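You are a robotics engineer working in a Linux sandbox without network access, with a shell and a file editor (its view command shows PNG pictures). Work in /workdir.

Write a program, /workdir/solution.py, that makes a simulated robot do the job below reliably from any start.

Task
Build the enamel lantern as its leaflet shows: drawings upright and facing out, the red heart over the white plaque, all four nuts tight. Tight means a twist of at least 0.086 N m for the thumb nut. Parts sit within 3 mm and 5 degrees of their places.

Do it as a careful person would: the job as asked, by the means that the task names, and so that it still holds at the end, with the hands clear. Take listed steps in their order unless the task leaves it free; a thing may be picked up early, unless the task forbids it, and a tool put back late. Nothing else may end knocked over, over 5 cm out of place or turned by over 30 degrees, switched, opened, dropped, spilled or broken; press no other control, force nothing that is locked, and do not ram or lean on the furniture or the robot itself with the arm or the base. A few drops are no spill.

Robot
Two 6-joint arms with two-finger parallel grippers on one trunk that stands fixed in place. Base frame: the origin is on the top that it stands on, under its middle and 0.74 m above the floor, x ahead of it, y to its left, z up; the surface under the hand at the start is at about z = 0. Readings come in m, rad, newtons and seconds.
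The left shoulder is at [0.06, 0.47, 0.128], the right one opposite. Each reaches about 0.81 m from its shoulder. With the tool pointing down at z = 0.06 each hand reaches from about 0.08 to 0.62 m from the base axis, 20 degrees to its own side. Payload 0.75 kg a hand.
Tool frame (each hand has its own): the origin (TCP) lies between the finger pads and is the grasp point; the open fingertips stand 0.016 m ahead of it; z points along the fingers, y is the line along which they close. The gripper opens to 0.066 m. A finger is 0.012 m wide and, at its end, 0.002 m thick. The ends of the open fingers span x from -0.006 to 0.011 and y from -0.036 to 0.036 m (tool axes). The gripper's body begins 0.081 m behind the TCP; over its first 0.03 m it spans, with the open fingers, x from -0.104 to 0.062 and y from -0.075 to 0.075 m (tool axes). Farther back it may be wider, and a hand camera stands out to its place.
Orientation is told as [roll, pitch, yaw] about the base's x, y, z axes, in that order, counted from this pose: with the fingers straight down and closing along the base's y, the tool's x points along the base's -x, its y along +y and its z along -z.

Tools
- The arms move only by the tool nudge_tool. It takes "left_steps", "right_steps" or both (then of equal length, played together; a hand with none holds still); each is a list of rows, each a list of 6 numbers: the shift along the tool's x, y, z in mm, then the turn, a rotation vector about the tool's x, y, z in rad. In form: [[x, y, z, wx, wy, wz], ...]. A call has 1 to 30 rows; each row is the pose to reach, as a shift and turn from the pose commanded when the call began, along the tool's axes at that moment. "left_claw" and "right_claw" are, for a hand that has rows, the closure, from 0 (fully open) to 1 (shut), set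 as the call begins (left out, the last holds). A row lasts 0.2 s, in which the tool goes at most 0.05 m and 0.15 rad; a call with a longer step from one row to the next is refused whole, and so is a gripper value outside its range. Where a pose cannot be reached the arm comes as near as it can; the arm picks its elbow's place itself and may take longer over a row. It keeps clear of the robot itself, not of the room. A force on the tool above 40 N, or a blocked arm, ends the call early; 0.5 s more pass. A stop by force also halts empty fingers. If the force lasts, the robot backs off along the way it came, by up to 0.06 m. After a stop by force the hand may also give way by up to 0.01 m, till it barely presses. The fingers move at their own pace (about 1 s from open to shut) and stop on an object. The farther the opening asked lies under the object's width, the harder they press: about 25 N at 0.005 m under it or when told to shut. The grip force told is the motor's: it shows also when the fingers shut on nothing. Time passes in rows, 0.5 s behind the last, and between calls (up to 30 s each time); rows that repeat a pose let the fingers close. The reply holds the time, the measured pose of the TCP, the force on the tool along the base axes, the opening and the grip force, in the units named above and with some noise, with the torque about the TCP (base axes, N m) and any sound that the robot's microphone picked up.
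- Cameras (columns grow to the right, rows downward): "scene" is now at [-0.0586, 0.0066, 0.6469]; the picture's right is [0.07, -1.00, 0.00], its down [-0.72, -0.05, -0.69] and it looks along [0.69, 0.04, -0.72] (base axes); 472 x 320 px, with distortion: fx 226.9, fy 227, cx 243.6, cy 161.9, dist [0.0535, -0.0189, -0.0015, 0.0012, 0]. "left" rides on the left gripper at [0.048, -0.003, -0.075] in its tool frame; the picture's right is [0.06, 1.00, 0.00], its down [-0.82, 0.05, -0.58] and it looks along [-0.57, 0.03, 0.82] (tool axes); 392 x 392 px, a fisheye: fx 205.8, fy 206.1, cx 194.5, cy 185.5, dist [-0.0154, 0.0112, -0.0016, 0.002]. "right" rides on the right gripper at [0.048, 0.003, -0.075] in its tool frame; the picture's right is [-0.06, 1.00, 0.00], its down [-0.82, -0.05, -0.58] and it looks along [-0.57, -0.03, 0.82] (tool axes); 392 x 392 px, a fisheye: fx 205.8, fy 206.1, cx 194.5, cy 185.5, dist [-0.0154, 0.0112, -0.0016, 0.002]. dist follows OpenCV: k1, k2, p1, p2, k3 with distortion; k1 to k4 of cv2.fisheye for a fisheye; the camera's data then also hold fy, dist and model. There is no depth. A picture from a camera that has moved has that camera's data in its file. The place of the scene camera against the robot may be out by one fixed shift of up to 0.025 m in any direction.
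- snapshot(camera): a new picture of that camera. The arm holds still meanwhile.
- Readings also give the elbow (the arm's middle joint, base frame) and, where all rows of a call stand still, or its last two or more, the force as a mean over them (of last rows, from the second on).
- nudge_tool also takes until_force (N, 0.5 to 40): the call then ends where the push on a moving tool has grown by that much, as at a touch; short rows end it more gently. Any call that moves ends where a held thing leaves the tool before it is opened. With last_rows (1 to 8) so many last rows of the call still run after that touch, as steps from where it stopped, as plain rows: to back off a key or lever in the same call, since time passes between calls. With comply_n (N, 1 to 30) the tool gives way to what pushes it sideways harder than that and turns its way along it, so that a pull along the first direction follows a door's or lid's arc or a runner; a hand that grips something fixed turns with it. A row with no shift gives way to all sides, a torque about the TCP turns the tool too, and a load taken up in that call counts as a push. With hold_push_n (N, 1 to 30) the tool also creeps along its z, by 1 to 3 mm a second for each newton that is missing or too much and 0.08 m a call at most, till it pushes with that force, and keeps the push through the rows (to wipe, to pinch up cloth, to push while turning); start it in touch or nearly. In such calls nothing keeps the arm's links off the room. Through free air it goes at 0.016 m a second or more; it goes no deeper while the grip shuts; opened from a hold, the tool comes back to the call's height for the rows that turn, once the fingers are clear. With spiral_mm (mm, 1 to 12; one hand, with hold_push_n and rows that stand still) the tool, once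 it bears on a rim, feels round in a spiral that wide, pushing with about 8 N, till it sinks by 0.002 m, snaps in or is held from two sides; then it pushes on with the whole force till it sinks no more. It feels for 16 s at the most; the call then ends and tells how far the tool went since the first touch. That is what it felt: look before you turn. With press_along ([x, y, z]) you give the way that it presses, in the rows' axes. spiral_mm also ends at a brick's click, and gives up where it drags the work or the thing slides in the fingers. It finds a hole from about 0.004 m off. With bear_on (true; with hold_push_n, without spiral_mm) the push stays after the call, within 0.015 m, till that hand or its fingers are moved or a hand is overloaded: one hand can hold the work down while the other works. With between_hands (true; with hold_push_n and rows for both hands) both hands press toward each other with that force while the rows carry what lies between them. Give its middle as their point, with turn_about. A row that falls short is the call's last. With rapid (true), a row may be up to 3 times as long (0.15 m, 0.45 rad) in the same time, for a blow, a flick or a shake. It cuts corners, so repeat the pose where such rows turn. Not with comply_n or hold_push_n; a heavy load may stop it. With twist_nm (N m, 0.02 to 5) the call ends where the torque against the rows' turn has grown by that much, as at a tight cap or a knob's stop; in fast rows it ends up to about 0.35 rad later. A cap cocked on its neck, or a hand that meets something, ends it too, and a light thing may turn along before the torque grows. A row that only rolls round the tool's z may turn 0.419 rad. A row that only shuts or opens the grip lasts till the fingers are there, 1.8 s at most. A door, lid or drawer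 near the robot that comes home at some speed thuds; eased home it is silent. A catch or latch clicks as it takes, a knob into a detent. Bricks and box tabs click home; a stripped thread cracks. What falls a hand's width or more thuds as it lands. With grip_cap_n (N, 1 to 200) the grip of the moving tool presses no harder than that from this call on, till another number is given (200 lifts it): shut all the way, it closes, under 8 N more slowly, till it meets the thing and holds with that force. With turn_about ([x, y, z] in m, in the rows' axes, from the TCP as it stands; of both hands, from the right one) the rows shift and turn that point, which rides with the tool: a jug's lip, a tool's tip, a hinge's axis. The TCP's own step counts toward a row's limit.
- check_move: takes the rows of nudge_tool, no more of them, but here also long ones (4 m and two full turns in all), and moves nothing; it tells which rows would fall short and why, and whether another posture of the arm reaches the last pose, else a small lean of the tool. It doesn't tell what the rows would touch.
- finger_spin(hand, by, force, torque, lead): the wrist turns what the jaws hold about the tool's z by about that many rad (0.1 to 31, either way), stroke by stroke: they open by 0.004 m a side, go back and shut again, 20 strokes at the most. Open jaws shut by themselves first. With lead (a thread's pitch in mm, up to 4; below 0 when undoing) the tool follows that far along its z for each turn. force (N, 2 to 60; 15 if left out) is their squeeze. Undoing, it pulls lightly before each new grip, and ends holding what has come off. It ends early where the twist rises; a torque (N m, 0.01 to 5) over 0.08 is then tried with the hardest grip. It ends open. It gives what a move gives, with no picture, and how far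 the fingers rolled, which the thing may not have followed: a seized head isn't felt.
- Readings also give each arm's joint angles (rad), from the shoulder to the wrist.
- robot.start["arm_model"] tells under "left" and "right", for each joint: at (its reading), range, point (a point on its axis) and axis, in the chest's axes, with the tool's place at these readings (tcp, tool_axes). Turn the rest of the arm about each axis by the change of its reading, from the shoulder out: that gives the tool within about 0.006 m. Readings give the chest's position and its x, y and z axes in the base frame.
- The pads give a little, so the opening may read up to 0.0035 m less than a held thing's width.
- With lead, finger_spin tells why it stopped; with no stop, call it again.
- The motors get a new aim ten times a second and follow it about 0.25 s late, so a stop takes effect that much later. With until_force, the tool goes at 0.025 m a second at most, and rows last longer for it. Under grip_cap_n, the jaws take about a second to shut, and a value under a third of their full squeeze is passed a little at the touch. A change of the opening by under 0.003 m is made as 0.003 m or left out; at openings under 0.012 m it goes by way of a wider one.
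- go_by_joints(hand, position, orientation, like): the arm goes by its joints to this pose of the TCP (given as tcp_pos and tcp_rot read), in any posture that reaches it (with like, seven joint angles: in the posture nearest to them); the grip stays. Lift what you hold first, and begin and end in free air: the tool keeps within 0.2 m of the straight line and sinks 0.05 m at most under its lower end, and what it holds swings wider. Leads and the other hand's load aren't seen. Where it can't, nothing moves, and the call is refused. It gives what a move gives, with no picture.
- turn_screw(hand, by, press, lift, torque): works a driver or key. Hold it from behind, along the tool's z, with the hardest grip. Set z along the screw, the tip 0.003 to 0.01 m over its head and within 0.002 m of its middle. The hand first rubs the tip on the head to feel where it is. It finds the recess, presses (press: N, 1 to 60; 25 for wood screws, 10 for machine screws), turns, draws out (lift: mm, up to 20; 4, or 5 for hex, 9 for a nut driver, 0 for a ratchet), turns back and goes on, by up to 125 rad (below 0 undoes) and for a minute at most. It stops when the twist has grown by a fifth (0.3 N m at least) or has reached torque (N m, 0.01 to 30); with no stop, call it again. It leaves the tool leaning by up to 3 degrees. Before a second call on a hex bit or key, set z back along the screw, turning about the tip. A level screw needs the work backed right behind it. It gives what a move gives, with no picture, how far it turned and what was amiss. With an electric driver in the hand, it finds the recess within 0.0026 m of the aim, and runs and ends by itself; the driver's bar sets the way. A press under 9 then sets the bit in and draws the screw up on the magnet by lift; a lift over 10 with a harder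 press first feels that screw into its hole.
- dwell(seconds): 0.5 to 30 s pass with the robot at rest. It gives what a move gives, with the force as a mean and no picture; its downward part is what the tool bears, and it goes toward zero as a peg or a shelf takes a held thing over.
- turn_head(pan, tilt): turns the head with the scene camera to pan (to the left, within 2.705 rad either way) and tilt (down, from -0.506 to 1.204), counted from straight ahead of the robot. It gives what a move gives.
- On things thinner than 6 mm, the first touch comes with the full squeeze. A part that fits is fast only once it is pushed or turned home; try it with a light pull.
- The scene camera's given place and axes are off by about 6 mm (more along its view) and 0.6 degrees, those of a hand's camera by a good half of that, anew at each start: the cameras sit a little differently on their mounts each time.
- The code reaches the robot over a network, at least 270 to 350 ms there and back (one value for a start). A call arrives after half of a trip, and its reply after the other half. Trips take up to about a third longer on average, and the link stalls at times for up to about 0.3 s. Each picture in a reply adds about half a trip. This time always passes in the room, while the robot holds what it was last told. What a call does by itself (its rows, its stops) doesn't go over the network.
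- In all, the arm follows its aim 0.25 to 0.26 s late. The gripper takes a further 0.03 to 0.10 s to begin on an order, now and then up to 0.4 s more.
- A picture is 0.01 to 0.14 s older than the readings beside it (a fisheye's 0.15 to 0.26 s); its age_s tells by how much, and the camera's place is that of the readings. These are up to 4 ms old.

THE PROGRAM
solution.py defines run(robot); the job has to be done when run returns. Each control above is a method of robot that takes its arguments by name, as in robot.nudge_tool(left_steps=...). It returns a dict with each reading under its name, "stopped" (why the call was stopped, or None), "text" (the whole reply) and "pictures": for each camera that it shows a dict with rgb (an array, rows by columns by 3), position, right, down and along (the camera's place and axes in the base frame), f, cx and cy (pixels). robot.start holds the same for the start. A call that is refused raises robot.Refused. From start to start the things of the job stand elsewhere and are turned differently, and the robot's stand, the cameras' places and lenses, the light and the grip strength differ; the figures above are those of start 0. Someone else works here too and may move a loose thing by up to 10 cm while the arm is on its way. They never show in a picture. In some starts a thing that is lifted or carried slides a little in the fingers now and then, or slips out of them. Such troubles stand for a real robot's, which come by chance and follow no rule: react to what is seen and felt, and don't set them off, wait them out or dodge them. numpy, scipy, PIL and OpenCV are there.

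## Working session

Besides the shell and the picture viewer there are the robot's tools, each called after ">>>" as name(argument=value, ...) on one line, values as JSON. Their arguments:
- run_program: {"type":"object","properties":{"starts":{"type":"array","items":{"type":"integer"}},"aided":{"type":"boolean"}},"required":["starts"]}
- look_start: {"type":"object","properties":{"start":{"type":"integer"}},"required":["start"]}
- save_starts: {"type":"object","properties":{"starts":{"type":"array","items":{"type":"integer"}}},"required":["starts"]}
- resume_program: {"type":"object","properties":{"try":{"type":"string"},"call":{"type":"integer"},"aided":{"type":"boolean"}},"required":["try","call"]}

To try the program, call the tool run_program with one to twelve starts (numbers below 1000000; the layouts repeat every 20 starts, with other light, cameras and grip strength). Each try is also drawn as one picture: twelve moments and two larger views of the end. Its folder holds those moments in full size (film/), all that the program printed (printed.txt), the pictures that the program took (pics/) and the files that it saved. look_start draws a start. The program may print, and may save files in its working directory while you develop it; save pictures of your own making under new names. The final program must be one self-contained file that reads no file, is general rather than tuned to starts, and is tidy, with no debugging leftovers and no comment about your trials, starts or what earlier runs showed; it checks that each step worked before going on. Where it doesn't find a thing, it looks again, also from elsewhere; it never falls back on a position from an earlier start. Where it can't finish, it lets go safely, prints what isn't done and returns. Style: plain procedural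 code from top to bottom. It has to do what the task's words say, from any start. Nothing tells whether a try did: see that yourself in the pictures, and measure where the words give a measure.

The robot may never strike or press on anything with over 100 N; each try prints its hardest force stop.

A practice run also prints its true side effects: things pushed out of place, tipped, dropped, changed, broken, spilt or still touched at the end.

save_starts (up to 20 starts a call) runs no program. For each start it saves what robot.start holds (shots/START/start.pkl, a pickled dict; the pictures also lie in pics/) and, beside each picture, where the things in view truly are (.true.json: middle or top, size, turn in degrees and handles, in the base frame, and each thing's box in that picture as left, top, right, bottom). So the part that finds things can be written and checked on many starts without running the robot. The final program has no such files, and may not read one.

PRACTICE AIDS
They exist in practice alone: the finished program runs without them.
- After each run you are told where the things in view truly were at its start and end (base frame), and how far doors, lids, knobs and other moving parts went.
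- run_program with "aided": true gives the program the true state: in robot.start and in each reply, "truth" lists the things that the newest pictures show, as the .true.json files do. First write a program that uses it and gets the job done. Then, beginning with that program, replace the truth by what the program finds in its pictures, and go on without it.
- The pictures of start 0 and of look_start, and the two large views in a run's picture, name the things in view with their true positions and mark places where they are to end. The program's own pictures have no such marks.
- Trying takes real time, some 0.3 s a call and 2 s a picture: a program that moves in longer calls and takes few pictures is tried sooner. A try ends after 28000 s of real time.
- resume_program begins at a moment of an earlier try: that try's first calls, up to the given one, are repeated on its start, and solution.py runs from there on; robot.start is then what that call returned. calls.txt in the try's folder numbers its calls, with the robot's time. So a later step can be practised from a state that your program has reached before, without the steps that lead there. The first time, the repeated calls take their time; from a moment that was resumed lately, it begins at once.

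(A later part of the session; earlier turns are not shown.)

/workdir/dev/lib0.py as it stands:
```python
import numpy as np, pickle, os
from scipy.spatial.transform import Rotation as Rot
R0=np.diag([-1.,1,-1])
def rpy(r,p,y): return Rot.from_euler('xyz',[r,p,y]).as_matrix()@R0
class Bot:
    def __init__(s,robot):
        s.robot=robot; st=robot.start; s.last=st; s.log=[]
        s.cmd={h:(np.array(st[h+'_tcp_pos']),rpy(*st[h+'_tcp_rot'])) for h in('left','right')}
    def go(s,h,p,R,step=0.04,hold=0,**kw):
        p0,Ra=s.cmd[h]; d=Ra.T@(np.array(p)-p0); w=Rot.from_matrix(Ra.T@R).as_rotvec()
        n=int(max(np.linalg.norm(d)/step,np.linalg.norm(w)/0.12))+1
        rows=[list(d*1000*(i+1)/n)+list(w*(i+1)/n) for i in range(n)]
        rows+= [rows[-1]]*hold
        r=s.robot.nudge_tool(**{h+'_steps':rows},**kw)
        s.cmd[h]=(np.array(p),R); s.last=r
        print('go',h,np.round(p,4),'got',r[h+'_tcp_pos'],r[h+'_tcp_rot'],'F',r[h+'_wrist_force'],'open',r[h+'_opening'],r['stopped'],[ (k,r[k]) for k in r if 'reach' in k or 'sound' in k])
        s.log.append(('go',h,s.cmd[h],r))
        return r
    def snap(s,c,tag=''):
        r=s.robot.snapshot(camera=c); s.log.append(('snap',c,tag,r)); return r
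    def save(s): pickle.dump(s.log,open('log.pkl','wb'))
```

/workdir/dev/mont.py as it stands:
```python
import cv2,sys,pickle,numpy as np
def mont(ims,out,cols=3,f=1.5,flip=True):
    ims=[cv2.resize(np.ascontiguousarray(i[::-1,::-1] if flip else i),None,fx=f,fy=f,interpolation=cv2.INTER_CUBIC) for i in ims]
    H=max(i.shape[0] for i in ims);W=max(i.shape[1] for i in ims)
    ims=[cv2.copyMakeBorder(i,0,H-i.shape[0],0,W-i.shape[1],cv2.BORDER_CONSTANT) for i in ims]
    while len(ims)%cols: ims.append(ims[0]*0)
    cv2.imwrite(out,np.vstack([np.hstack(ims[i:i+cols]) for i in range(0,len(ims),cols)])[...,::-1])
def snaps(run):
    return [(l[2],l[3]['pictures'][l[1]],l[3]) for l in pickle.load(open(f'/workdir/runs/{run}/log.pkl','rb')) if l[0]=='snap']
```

View /workdir/tmp/a.png

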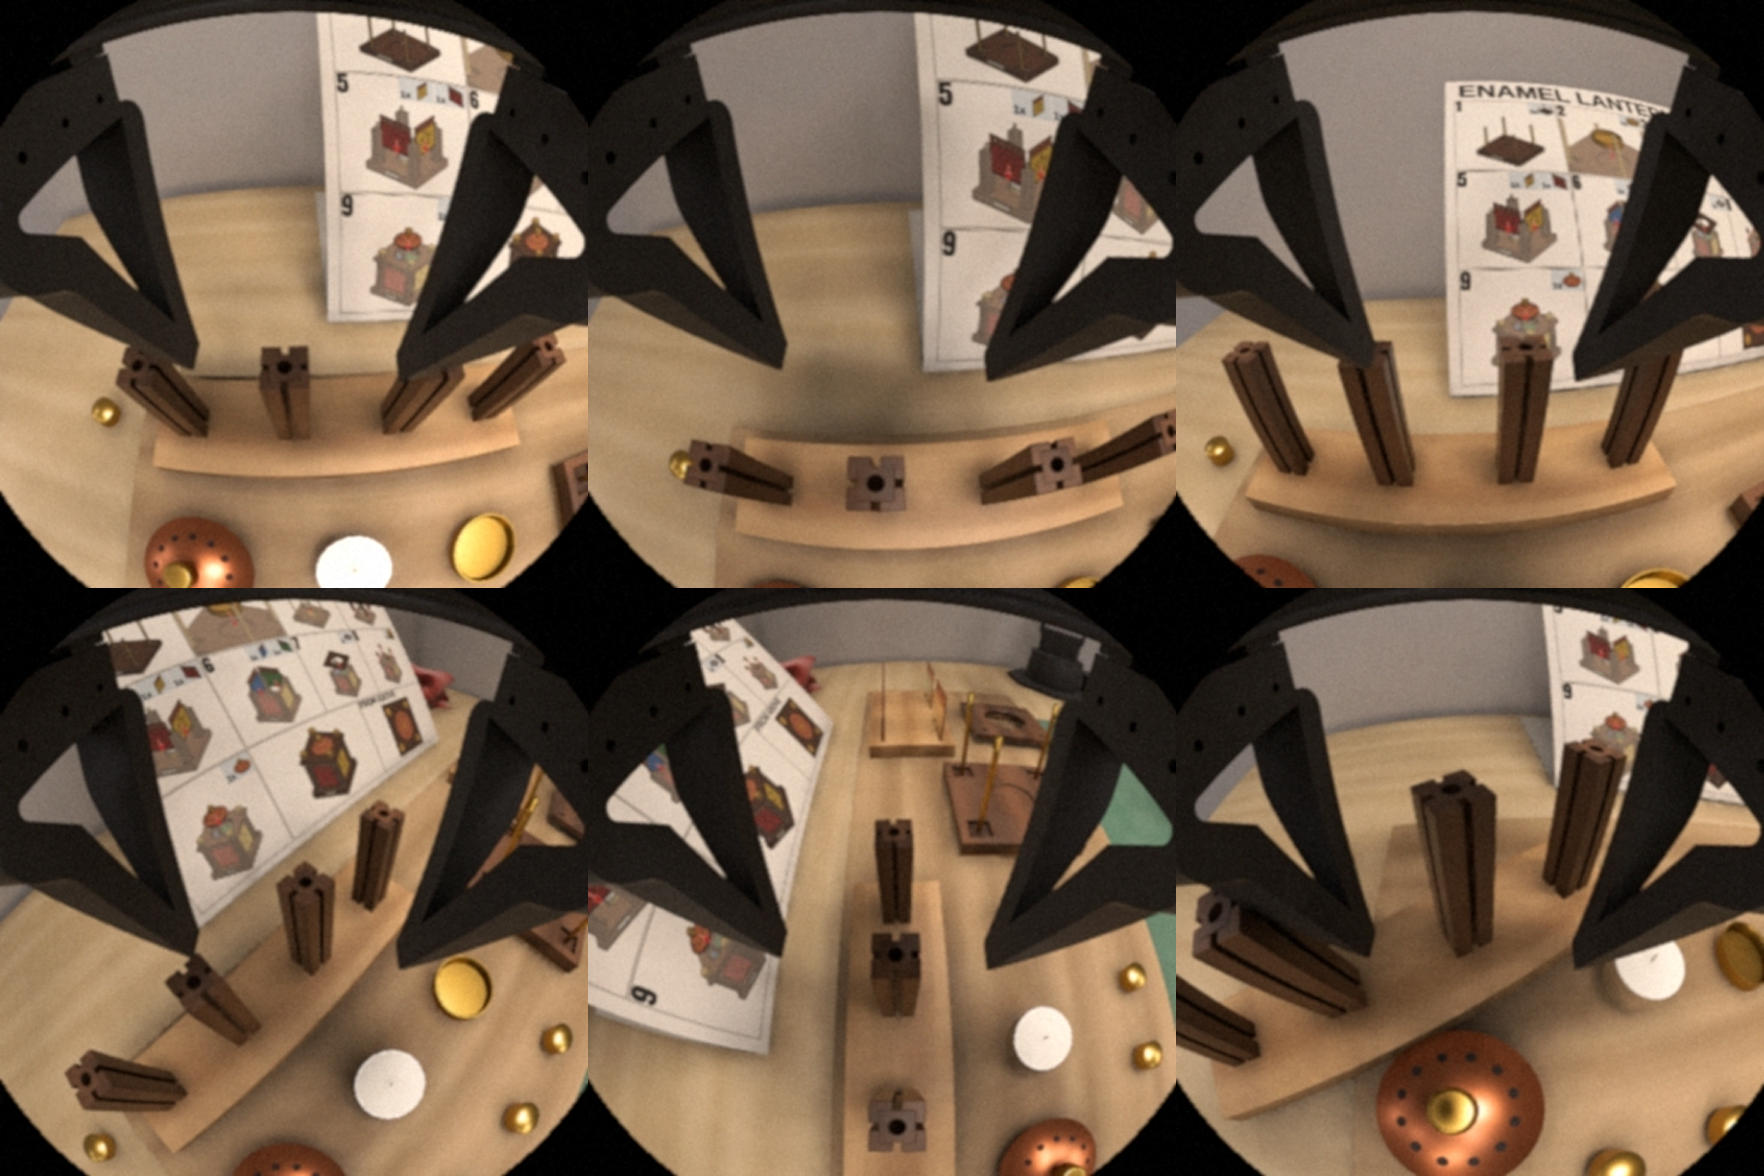

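View /workdir/tmp/b.png

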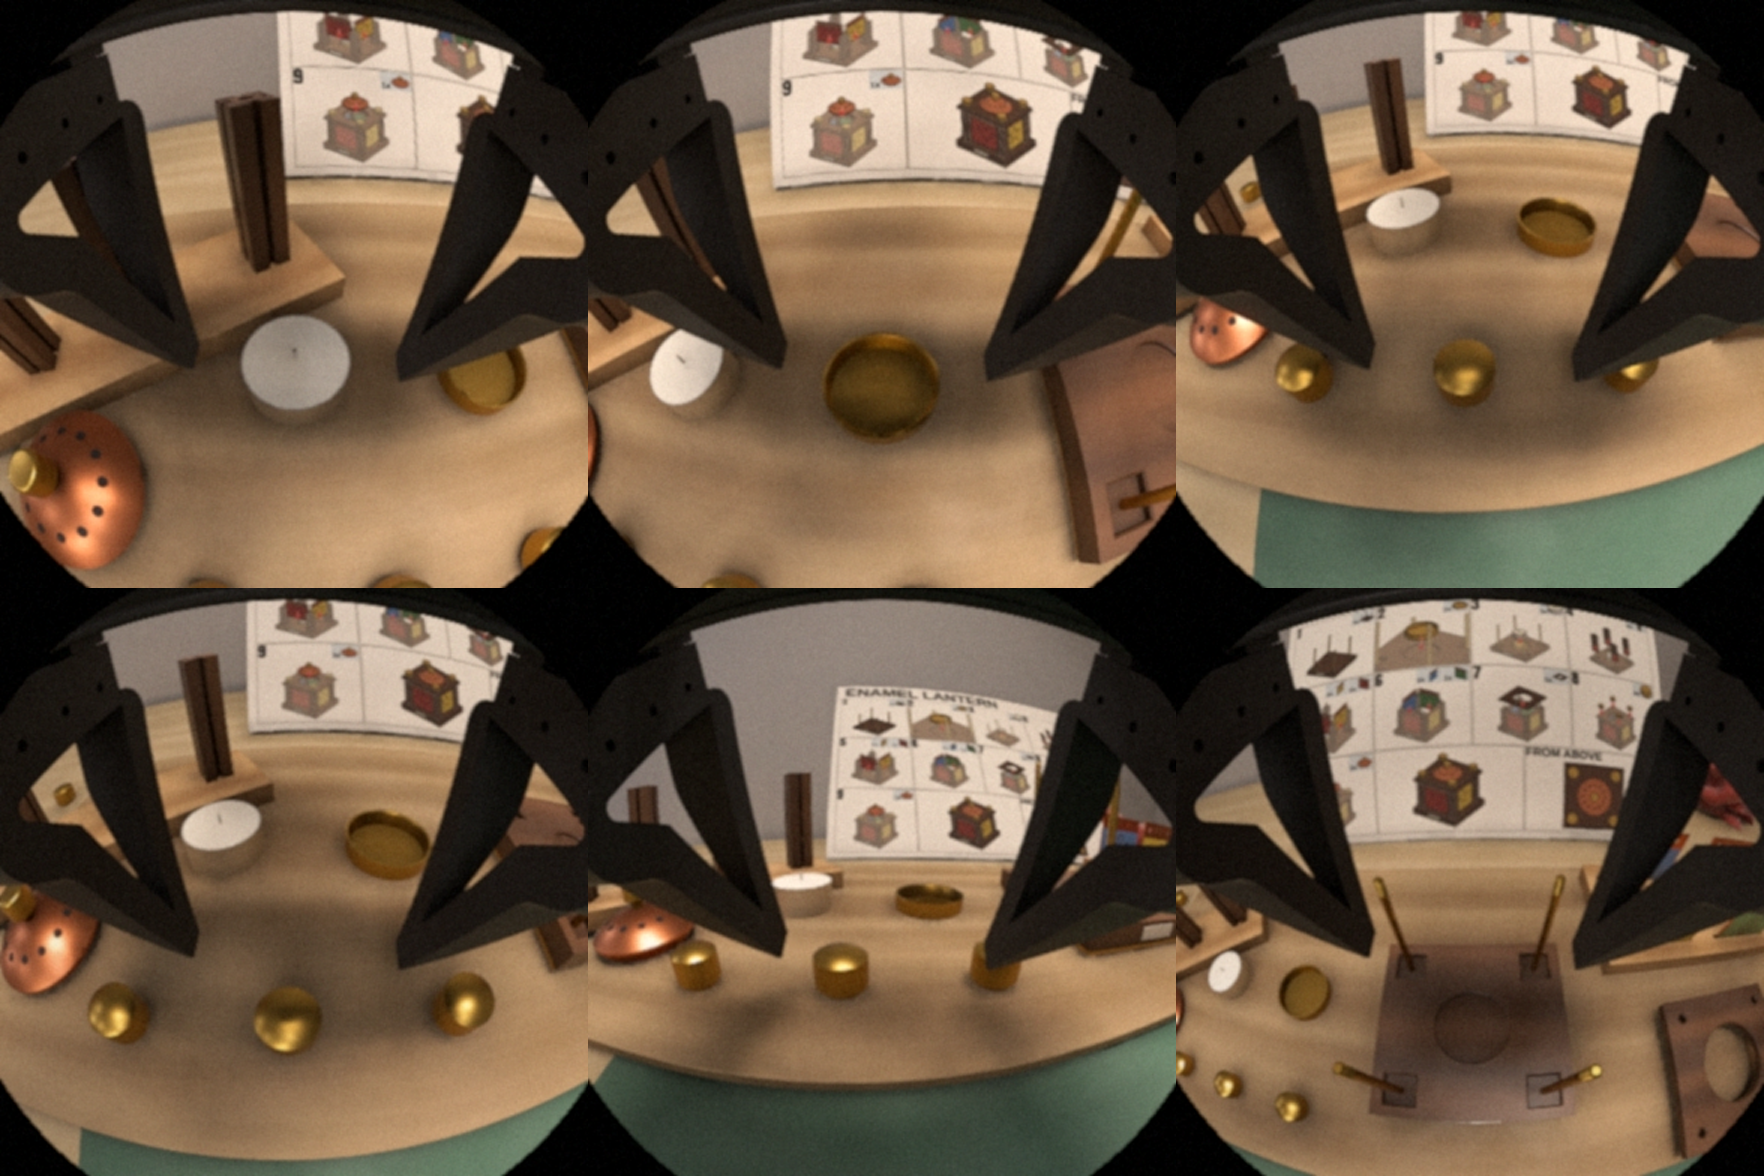

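View /workdir/tmp/c.png

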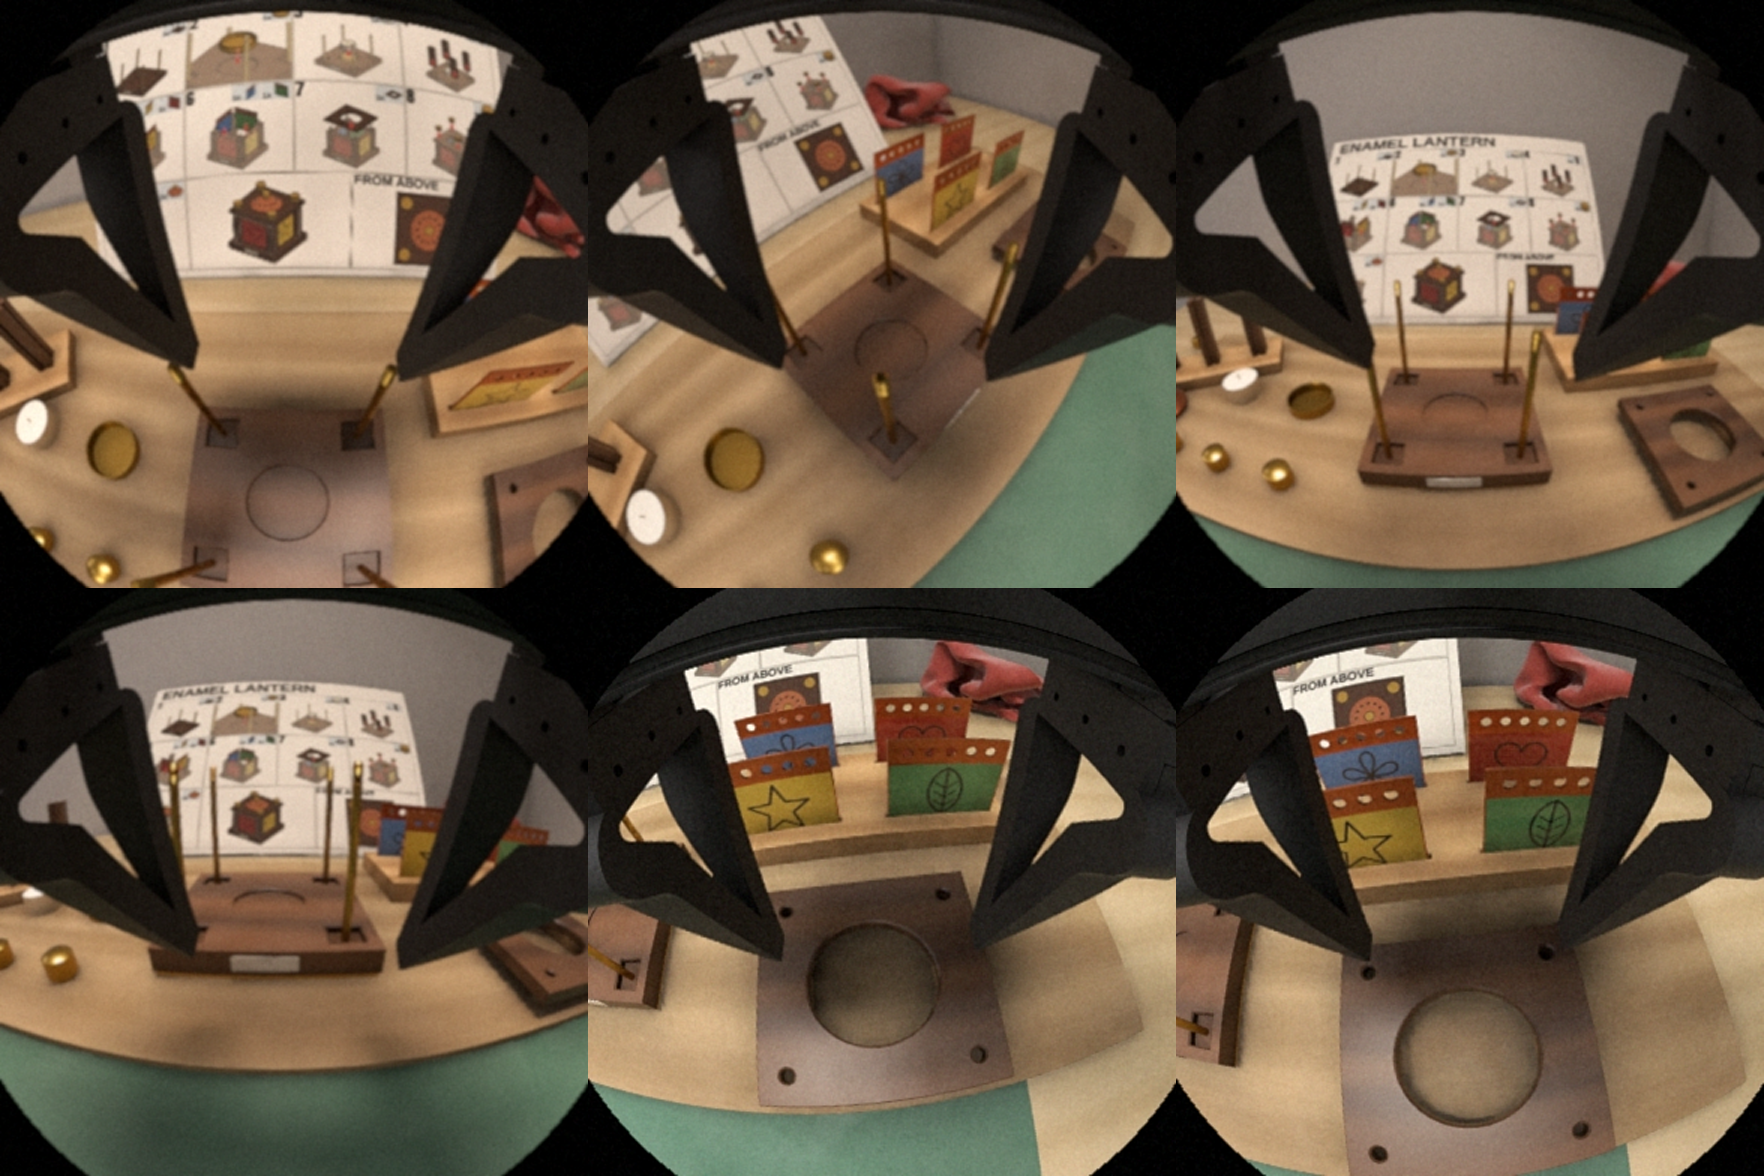

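View /workdir/tmp/d.png

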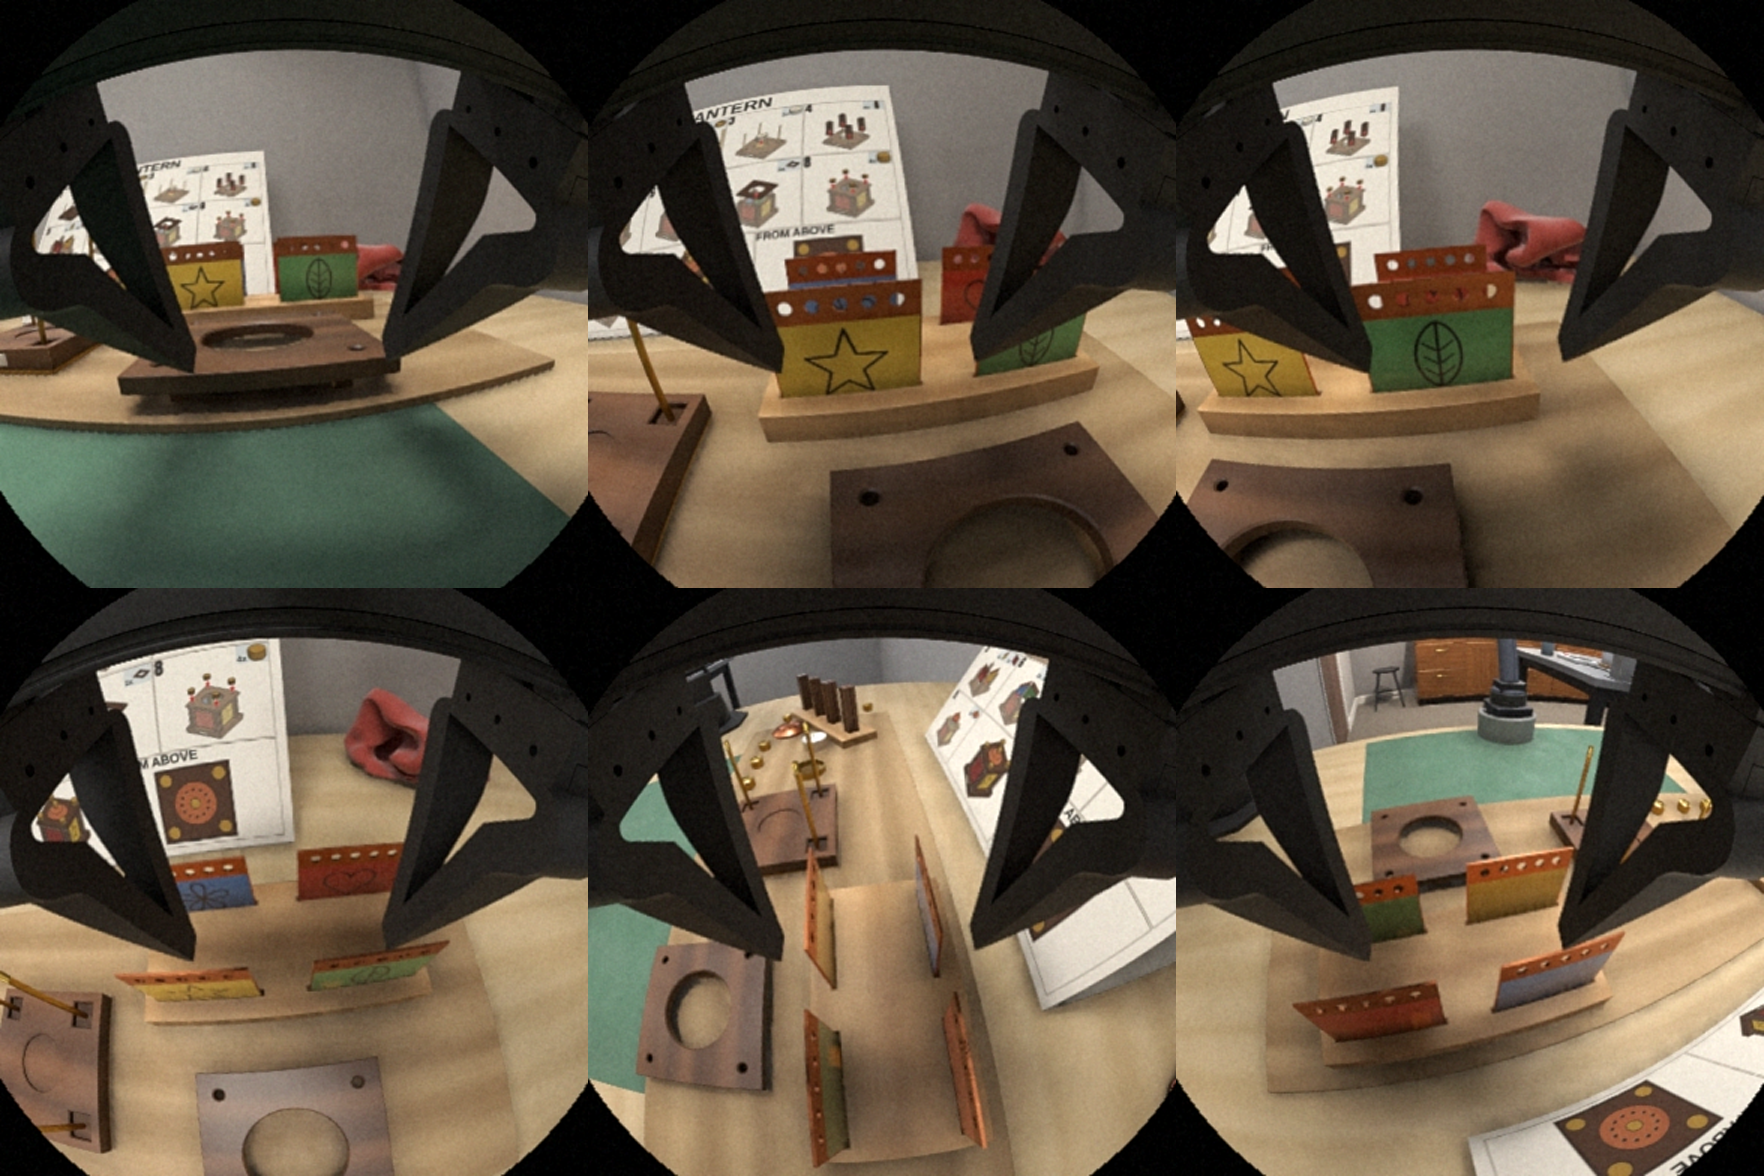

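```bash
cd /workdir; python3 -c "
import sys; sys.path.insert(0,'dev')
from mont import *
D=[pickle.load(open(f'shots/{s}/start.pkl','rb')) for s in range(20)]
mont([d['pictures']['scene']['rgb'] for d in D],'tmp/a.png',cols=4,f=1,flip=False)
for d in D: print(d['left_tcp_pos'],d['right_tcp_pos'],d['head pan, tilt'],d['pictures']['scene']['position'],d['pictures']['scene']['rgb'].shape,d['pictures']['scene']['f'],d['pictures']['left']['rgb'].shape,d['pictures']['left']['f'],d['pictures']['left']['cx'],d['pictures']['left']['cy'],d['pictures']['right']['f'],d['pictures']['right']['cx'],d['chest position'],d['arm_model']['left']['point'][0])
"; ls -l --time-style=full-iso runs/004_start0 | head; ls -l --time-style=full-iso runs/004_start0/pics | sed -n '2p;$p'
```

```text
[0.2989, 0.2943, 0.3232] [0.2845, -0.0427, 0.2578] [0.065, 0.808] [-0.0586  0.0066  0.6469] (320, 472, 3) 226.9 (392, 392, 3) 205.8 194.5 185.5 205.8 194.5 [-0.0001, 0.0001, 0.1279] [0.06, 0.47, -0.048]
[0.4076, 0.3456, 0.2202] [0.3491, -0.0374, 0.2169] [0.112, 1.03] [-0.0769  0.0093  0.6262] (320, 472, 3) 216.2 (392, 392, 3) 205.8 194.5 185.5 205.8 194.5 [0.0002, 0.0001, 0.1278] [0.06, 0.47, -0.048]
[0.35, 0.2285, 0.2201] [0.3449, -0.0659, 0.2175] [-0.089, 1.121] [-0.0851 -0.0067  0.6192] (320, 472, 3) 209.5 (392, 392, 3) 205.8 194.5 185.5 205.8 194.5 [0.0, -0.0001, 0.1279] [0.06, 0.47, -0.048]
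[0.2786, 0.2189, 0.2903] [0.2873, 0.0066, 0.2201] [0.075, 0.955] [-0.07    0.0068  0.6329] (320, 472, 3) 189.7 (392, 392, 3) 205.8 194.5 185.5 205.8 194.5 [-0.0001, -0.0, 0.1279] [0.06, 0.47, -0.048]
[0.3267, 0.2613, 0.2444] [0.3463, -0.0609, 0.2177] [0.279, 1.159] [-0.0915  0.0196  0.6163] (320, 472, 3) 192.1 (392, 392, 3) 205.8 194.5 185.5 205.8 194.5 [0.0001, 0.0001, 0.128] [0.06, 0.47, -0.048]
[0.2912, 0.3515, 0.26] [0.2869, -0.0239, 0.2653] [-0.024, 1.056] [-0.0787 -0.0021  0.6242] (320, 472, 3) 204.9 (392, 392, 3) 205.8 194.5 185.5 205.8 194.5 [-0.0, 0.0, 0.1281] [0.06, 0.47, -0.048]
[0.4279, 0.3357, 0.2196] [0.3458, -0.0599, 0.2176] [0.033, 1.028] [-0.0762  0.0028  0.6265] (320, 472, 3) 216.6 (392, 392, 3) 205.8 194.5 185.5 205.8 194.5 [0.0, -0.0001, 0.128] [0.06, 0.47, -0.048]
[0.2894, 0.2048, 0.3051] [0.2833, -0.0474, 0.2673] [0.058, 1.025] [-0.0761  0.0049  0.6267] (320, 472, 3) 230.7 (392, 392, 3) 205.8 194.5 185.5 205.8 194.5 [0.0002, -0.0002, 0.1281] [0.06, 0.47, -0.048]
[0.3508, 0.2267, 0.22] [0.2799, -0.0642, 0.2597] [-0.047, 0.958] [-0.0702 -0.0042  0.6325] (320, 472, 3) 205.4 (392, 392, 3) 205.8 194.5 185.5 205.8 194.5 [-0.0, -0.0, 0.1278] [0.06, 0.47, -0.048]
[0.3321, 0.4649, 0.3313] [0.3947, -0.4699, 0.2025] [0.028, 1.002] [-0.0738  0.0024  0.6287] (320, 472, 3) 216.8 (392, 392, 3) 205.8 194.5 185.5 205.8 194.5 [0.0001, -0.0, 0.1279] [0.06, 0.47, -0.048]
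[0.3544, 0.3226, 0.2208] [0.2847, -0.0381, 0.247] [-0.031, 1.065] [-0.0796 -0.0025  0.6234] (320, 472, 3) 239.8 (392, 392, 3) 205.8 194.5 185.5 205.8 194.5 [-0.0001, 0.0, 0.1279] [0.06, 0.47, -0.048]
[0.3579, 0.2156, 0.2198] [0.3418, -0.0808, 0.2178] [0.133, 1.016] [-0.0758  0.0112  0.6275] (320, 472, 3) 193.3 (392, 392, 3) 205.8 194.5 185.5 205.8 194.5 [-0.0002, 0.0, 0.128] [0.06, 0.47, -0.048]
[0.3382, 0.246, 0.2711] [0.3471, -0.0541, 0.2181] [0.145, 1.073] [-0.0811  0.0116  0.6228] (320, 472, 3) 216.8 (392, 392, 3) 205.8 194.5 185.5 205.8 194.5 [0.0001, 0.0002, 0.1281] [0.06, 0.47, -0.048]
[0.3507, 0.3195, 0.2423] [0.2872, 0.006, 0.2167] [-0.051, 1.073] [-0.0805 -0.0039  0.6227] (320, 472, 3) 236.4 (392, 392, 3) 205.8 194.5 185.5 205.8 194.5 [-0.0001, 0.0001, 0.1281] [0.06, 0.47, -0.048]
[0.3971, 0.3237, 0.2613] [0.2857, -0.0225, 0.2178] [-0.141, 1.093] [-0.083  -0.011   0.6212] (320, 472, 3) 183.8 (392, 392, 3) 205.8 194.5 185.5 205.8 194.5 [0.0001, -0.0001, 0.128] [0.06, 0.47, -0.048]
[0.3454, 0.2349, 0.2197] [0.3446, -0.0696, 0.2177] [0.127, 1.124] [-0.0858  0.0095  0.6188] (320, 472, 3) 220.1 (392, 392, 3) 205.8 194.5 185.5 205.8 194.5 [0.0, -0.0001, 0.128] [0.06, 0.47, -0.048]
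[0.2884, 0.3032, 0.3434] [0.2862, -0.0238, 0.2178] [0.112, 0.965] [-0.0712  0.0099  0.632 ] (320, 472, 3) 207.1 (392, 392, 3) 205.8 194.5 185.5 205.8 194.5 [0.0, 0.0, 0.128] [0.06, 0.47, -0.048]
[0.3389, 0.2447, 0.2202] [0.3465, -0.0588, 0.2178] [0.002, 0.991] [-7.290e-02  2.000e-04  6.295e-01] (320, 472, 3) 182.1 (392, 392, 3) 205.8 194.5 185.5 205.8 194.5 [-0.0001, 0.0, 0.1281] [0.06, 0.47, -0.048]
[0.3236, 0.2658, 0.2867] [0.395, -0.4702, 0.202] [0.161, 1.04] [-0.0784  0.0131  0.6253] (320, 472, 3) 204.1 (392, 392, 3) 205.8 194.5 185.5 205.8 194.5 [-0.0001, 0.0001, 0.1281] [0.06, 0.47, -0.048]
[0.3854, 0.2509, 0.2195] [0.3457, -0.0591, 0.218] [0.183, 0.859] [-0.0637  0.0179  0.6419] (320, 472, 3) 184.6 (392, 392, 3) 205.8 194.5 185.5 205.8 194.5 [-0.0001, -0.0002, 0.1281] [0.06, 0.47, -0.048]
total 12212
-rw-r--r-- 1 agent agent     1028 1970-01-01 00:00:00.000000000 +0000 calls.txt
drwxr-xr-x 2 agent agent     4096 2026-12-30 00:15:26.737387243 +0000 film
-rw-r--r-- 1 agent agent  1225029 1970-01-01 00:00:00.000000000 +0000 film.png
-rw-r--r-- 1 agent agent 11255578 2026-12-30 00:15:14.321386790 +0000 log.pkl
drwxr-xr-x 2 agent agent     4096 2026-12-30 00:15:14.312115134 +0000 pics
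-rw-r--r-- 1 agent agent     3339 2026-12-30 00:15:13.524270521 +0000 printed.txt
-rw-r--r-- 1 agent agent     1379 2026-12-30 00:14:01.324649744 +0000 solution.py
-rw-r--r-- 1 agent agent    273 1970-01-01 00:00:00.000000000 +0000 000_left.json
-rw-r--r-- 1 agent agent 254204 1970-01-01 00:00:00.000000000 +0000 063_right.png
```

View /workdir/tmp/a.png

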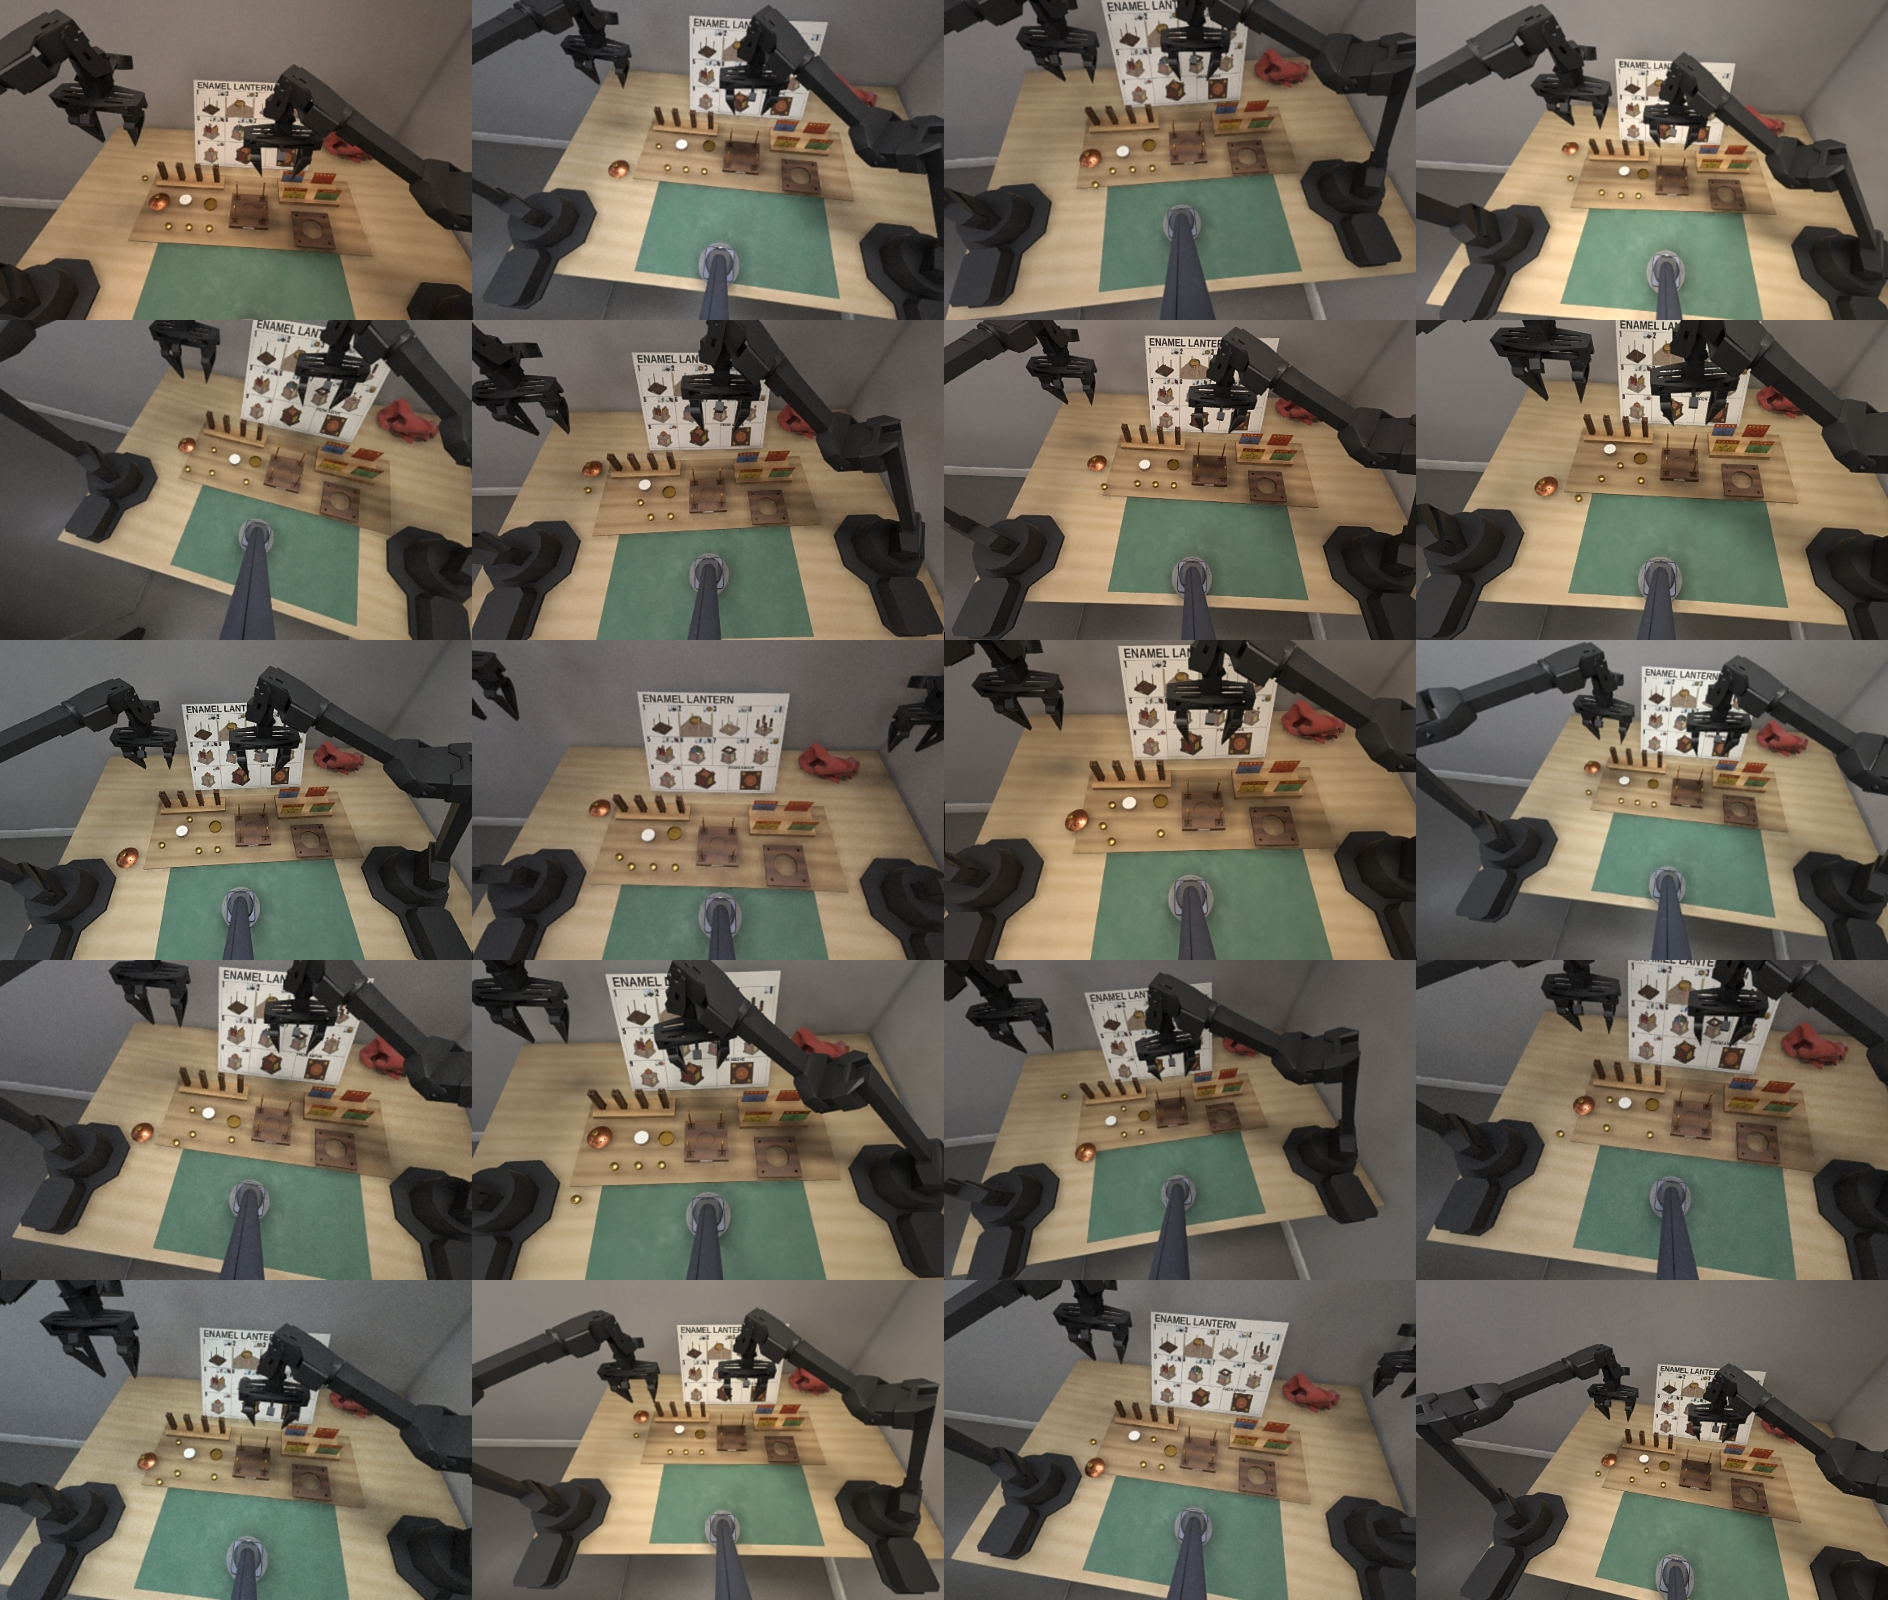

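```bash
cd /workdir; cat > solution.py <<'EOF'
import sys; sys.path.insert(0,'/workdir/dev')
from lib0 import *
def run(robot):
    b=Bot(robot)
    T={t['name']:t for t in robot.start['truth']['things']} if isinstance(robot.start['truth'],dict) else {t['name']:t for t in robot.start['truth']}
    c=np.array(T['lantern base']['centre']); c[2]=0
    b.go('right',[0.25,-0.3,0.25],rpy(0,0,0))
    for h,o in (('left',[0.25,0.3,0.25]),('right',[0.25,-0.3,0.25])):
        sg=1 if h=='left' else -1
        b.go(h,c+[0,0,0.2],rpy(0,0,0),hold=1); b.snap(h,'base')
        for p,R in [([0,0,0.145],rpy(0,0,0)),([0.02,0.03,0.15],rpy(0,0,0.8*sg)),([0.0,0.0,0.15],rpy(0,0,1.57*sg)),([0.0,0.0,0.15],rpy(0,0,-0.8*sg)),([0.0,0.0,0.15],rpy(0,0,-1.57*sg)),([0.0,0.0,0.15],rpy(0,0,-2.6*sg)),([0,0,0.145],rpy(0,0,0)),([-0.04,0,0.145],rpy(0,-0.4,0)),([0,0,0.145],rpy(0.35,0,0)),([0,0,0.145],rpy(-0.35,0,0)),([0,0,0.145],rpy(0,0,0))]:
            b.go(h,c+p,R,hold=1); b.snap(h,'base')
        # small moves
        for d in [(1,0,0),(2,0,0),(3,0,0),(4,0,0),(6,0,0),(8,0,0),(6,0,0),(4,0,0),(2,0,0),(0,0,0),(-4,0,0),(0,0,0),(0,0,2),(0,0,4),(0,0,6),(0,0,10),(0,0,8),(0,0,6),(0,0,4),(0,0,0),(0,3,0),(0,6,0),(0,9,0),(0,6,0),(0,3,0),(0,0,0),(0,-3,0)]:
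            b.go(h,c+[0,0,0.145]+np.array(d)/1000,rpy(0,0,0),hold=0)
            if d in [(8,0,0),(-4,0,0),(0,0,10),(0,9,0),(0,-3,0)]: b.snap(h,'small')
        b.go(h,c+[0,0,0.2],rpy(0,0,0))
        b.go(h,o,rpy(0,0,0))
        for cl in [0,0.25,0.5,0.72,1.0]:
            b.go(h,o,rpy(0,0,0),hold=4,**{h+'_claw':cl}); b.snap(h,'finger')
        b.go(h,o,rpy(0,0,0),hold=4,**{h+'_claw':0})
    b.save()
EOF
```

```text
(no output)
```

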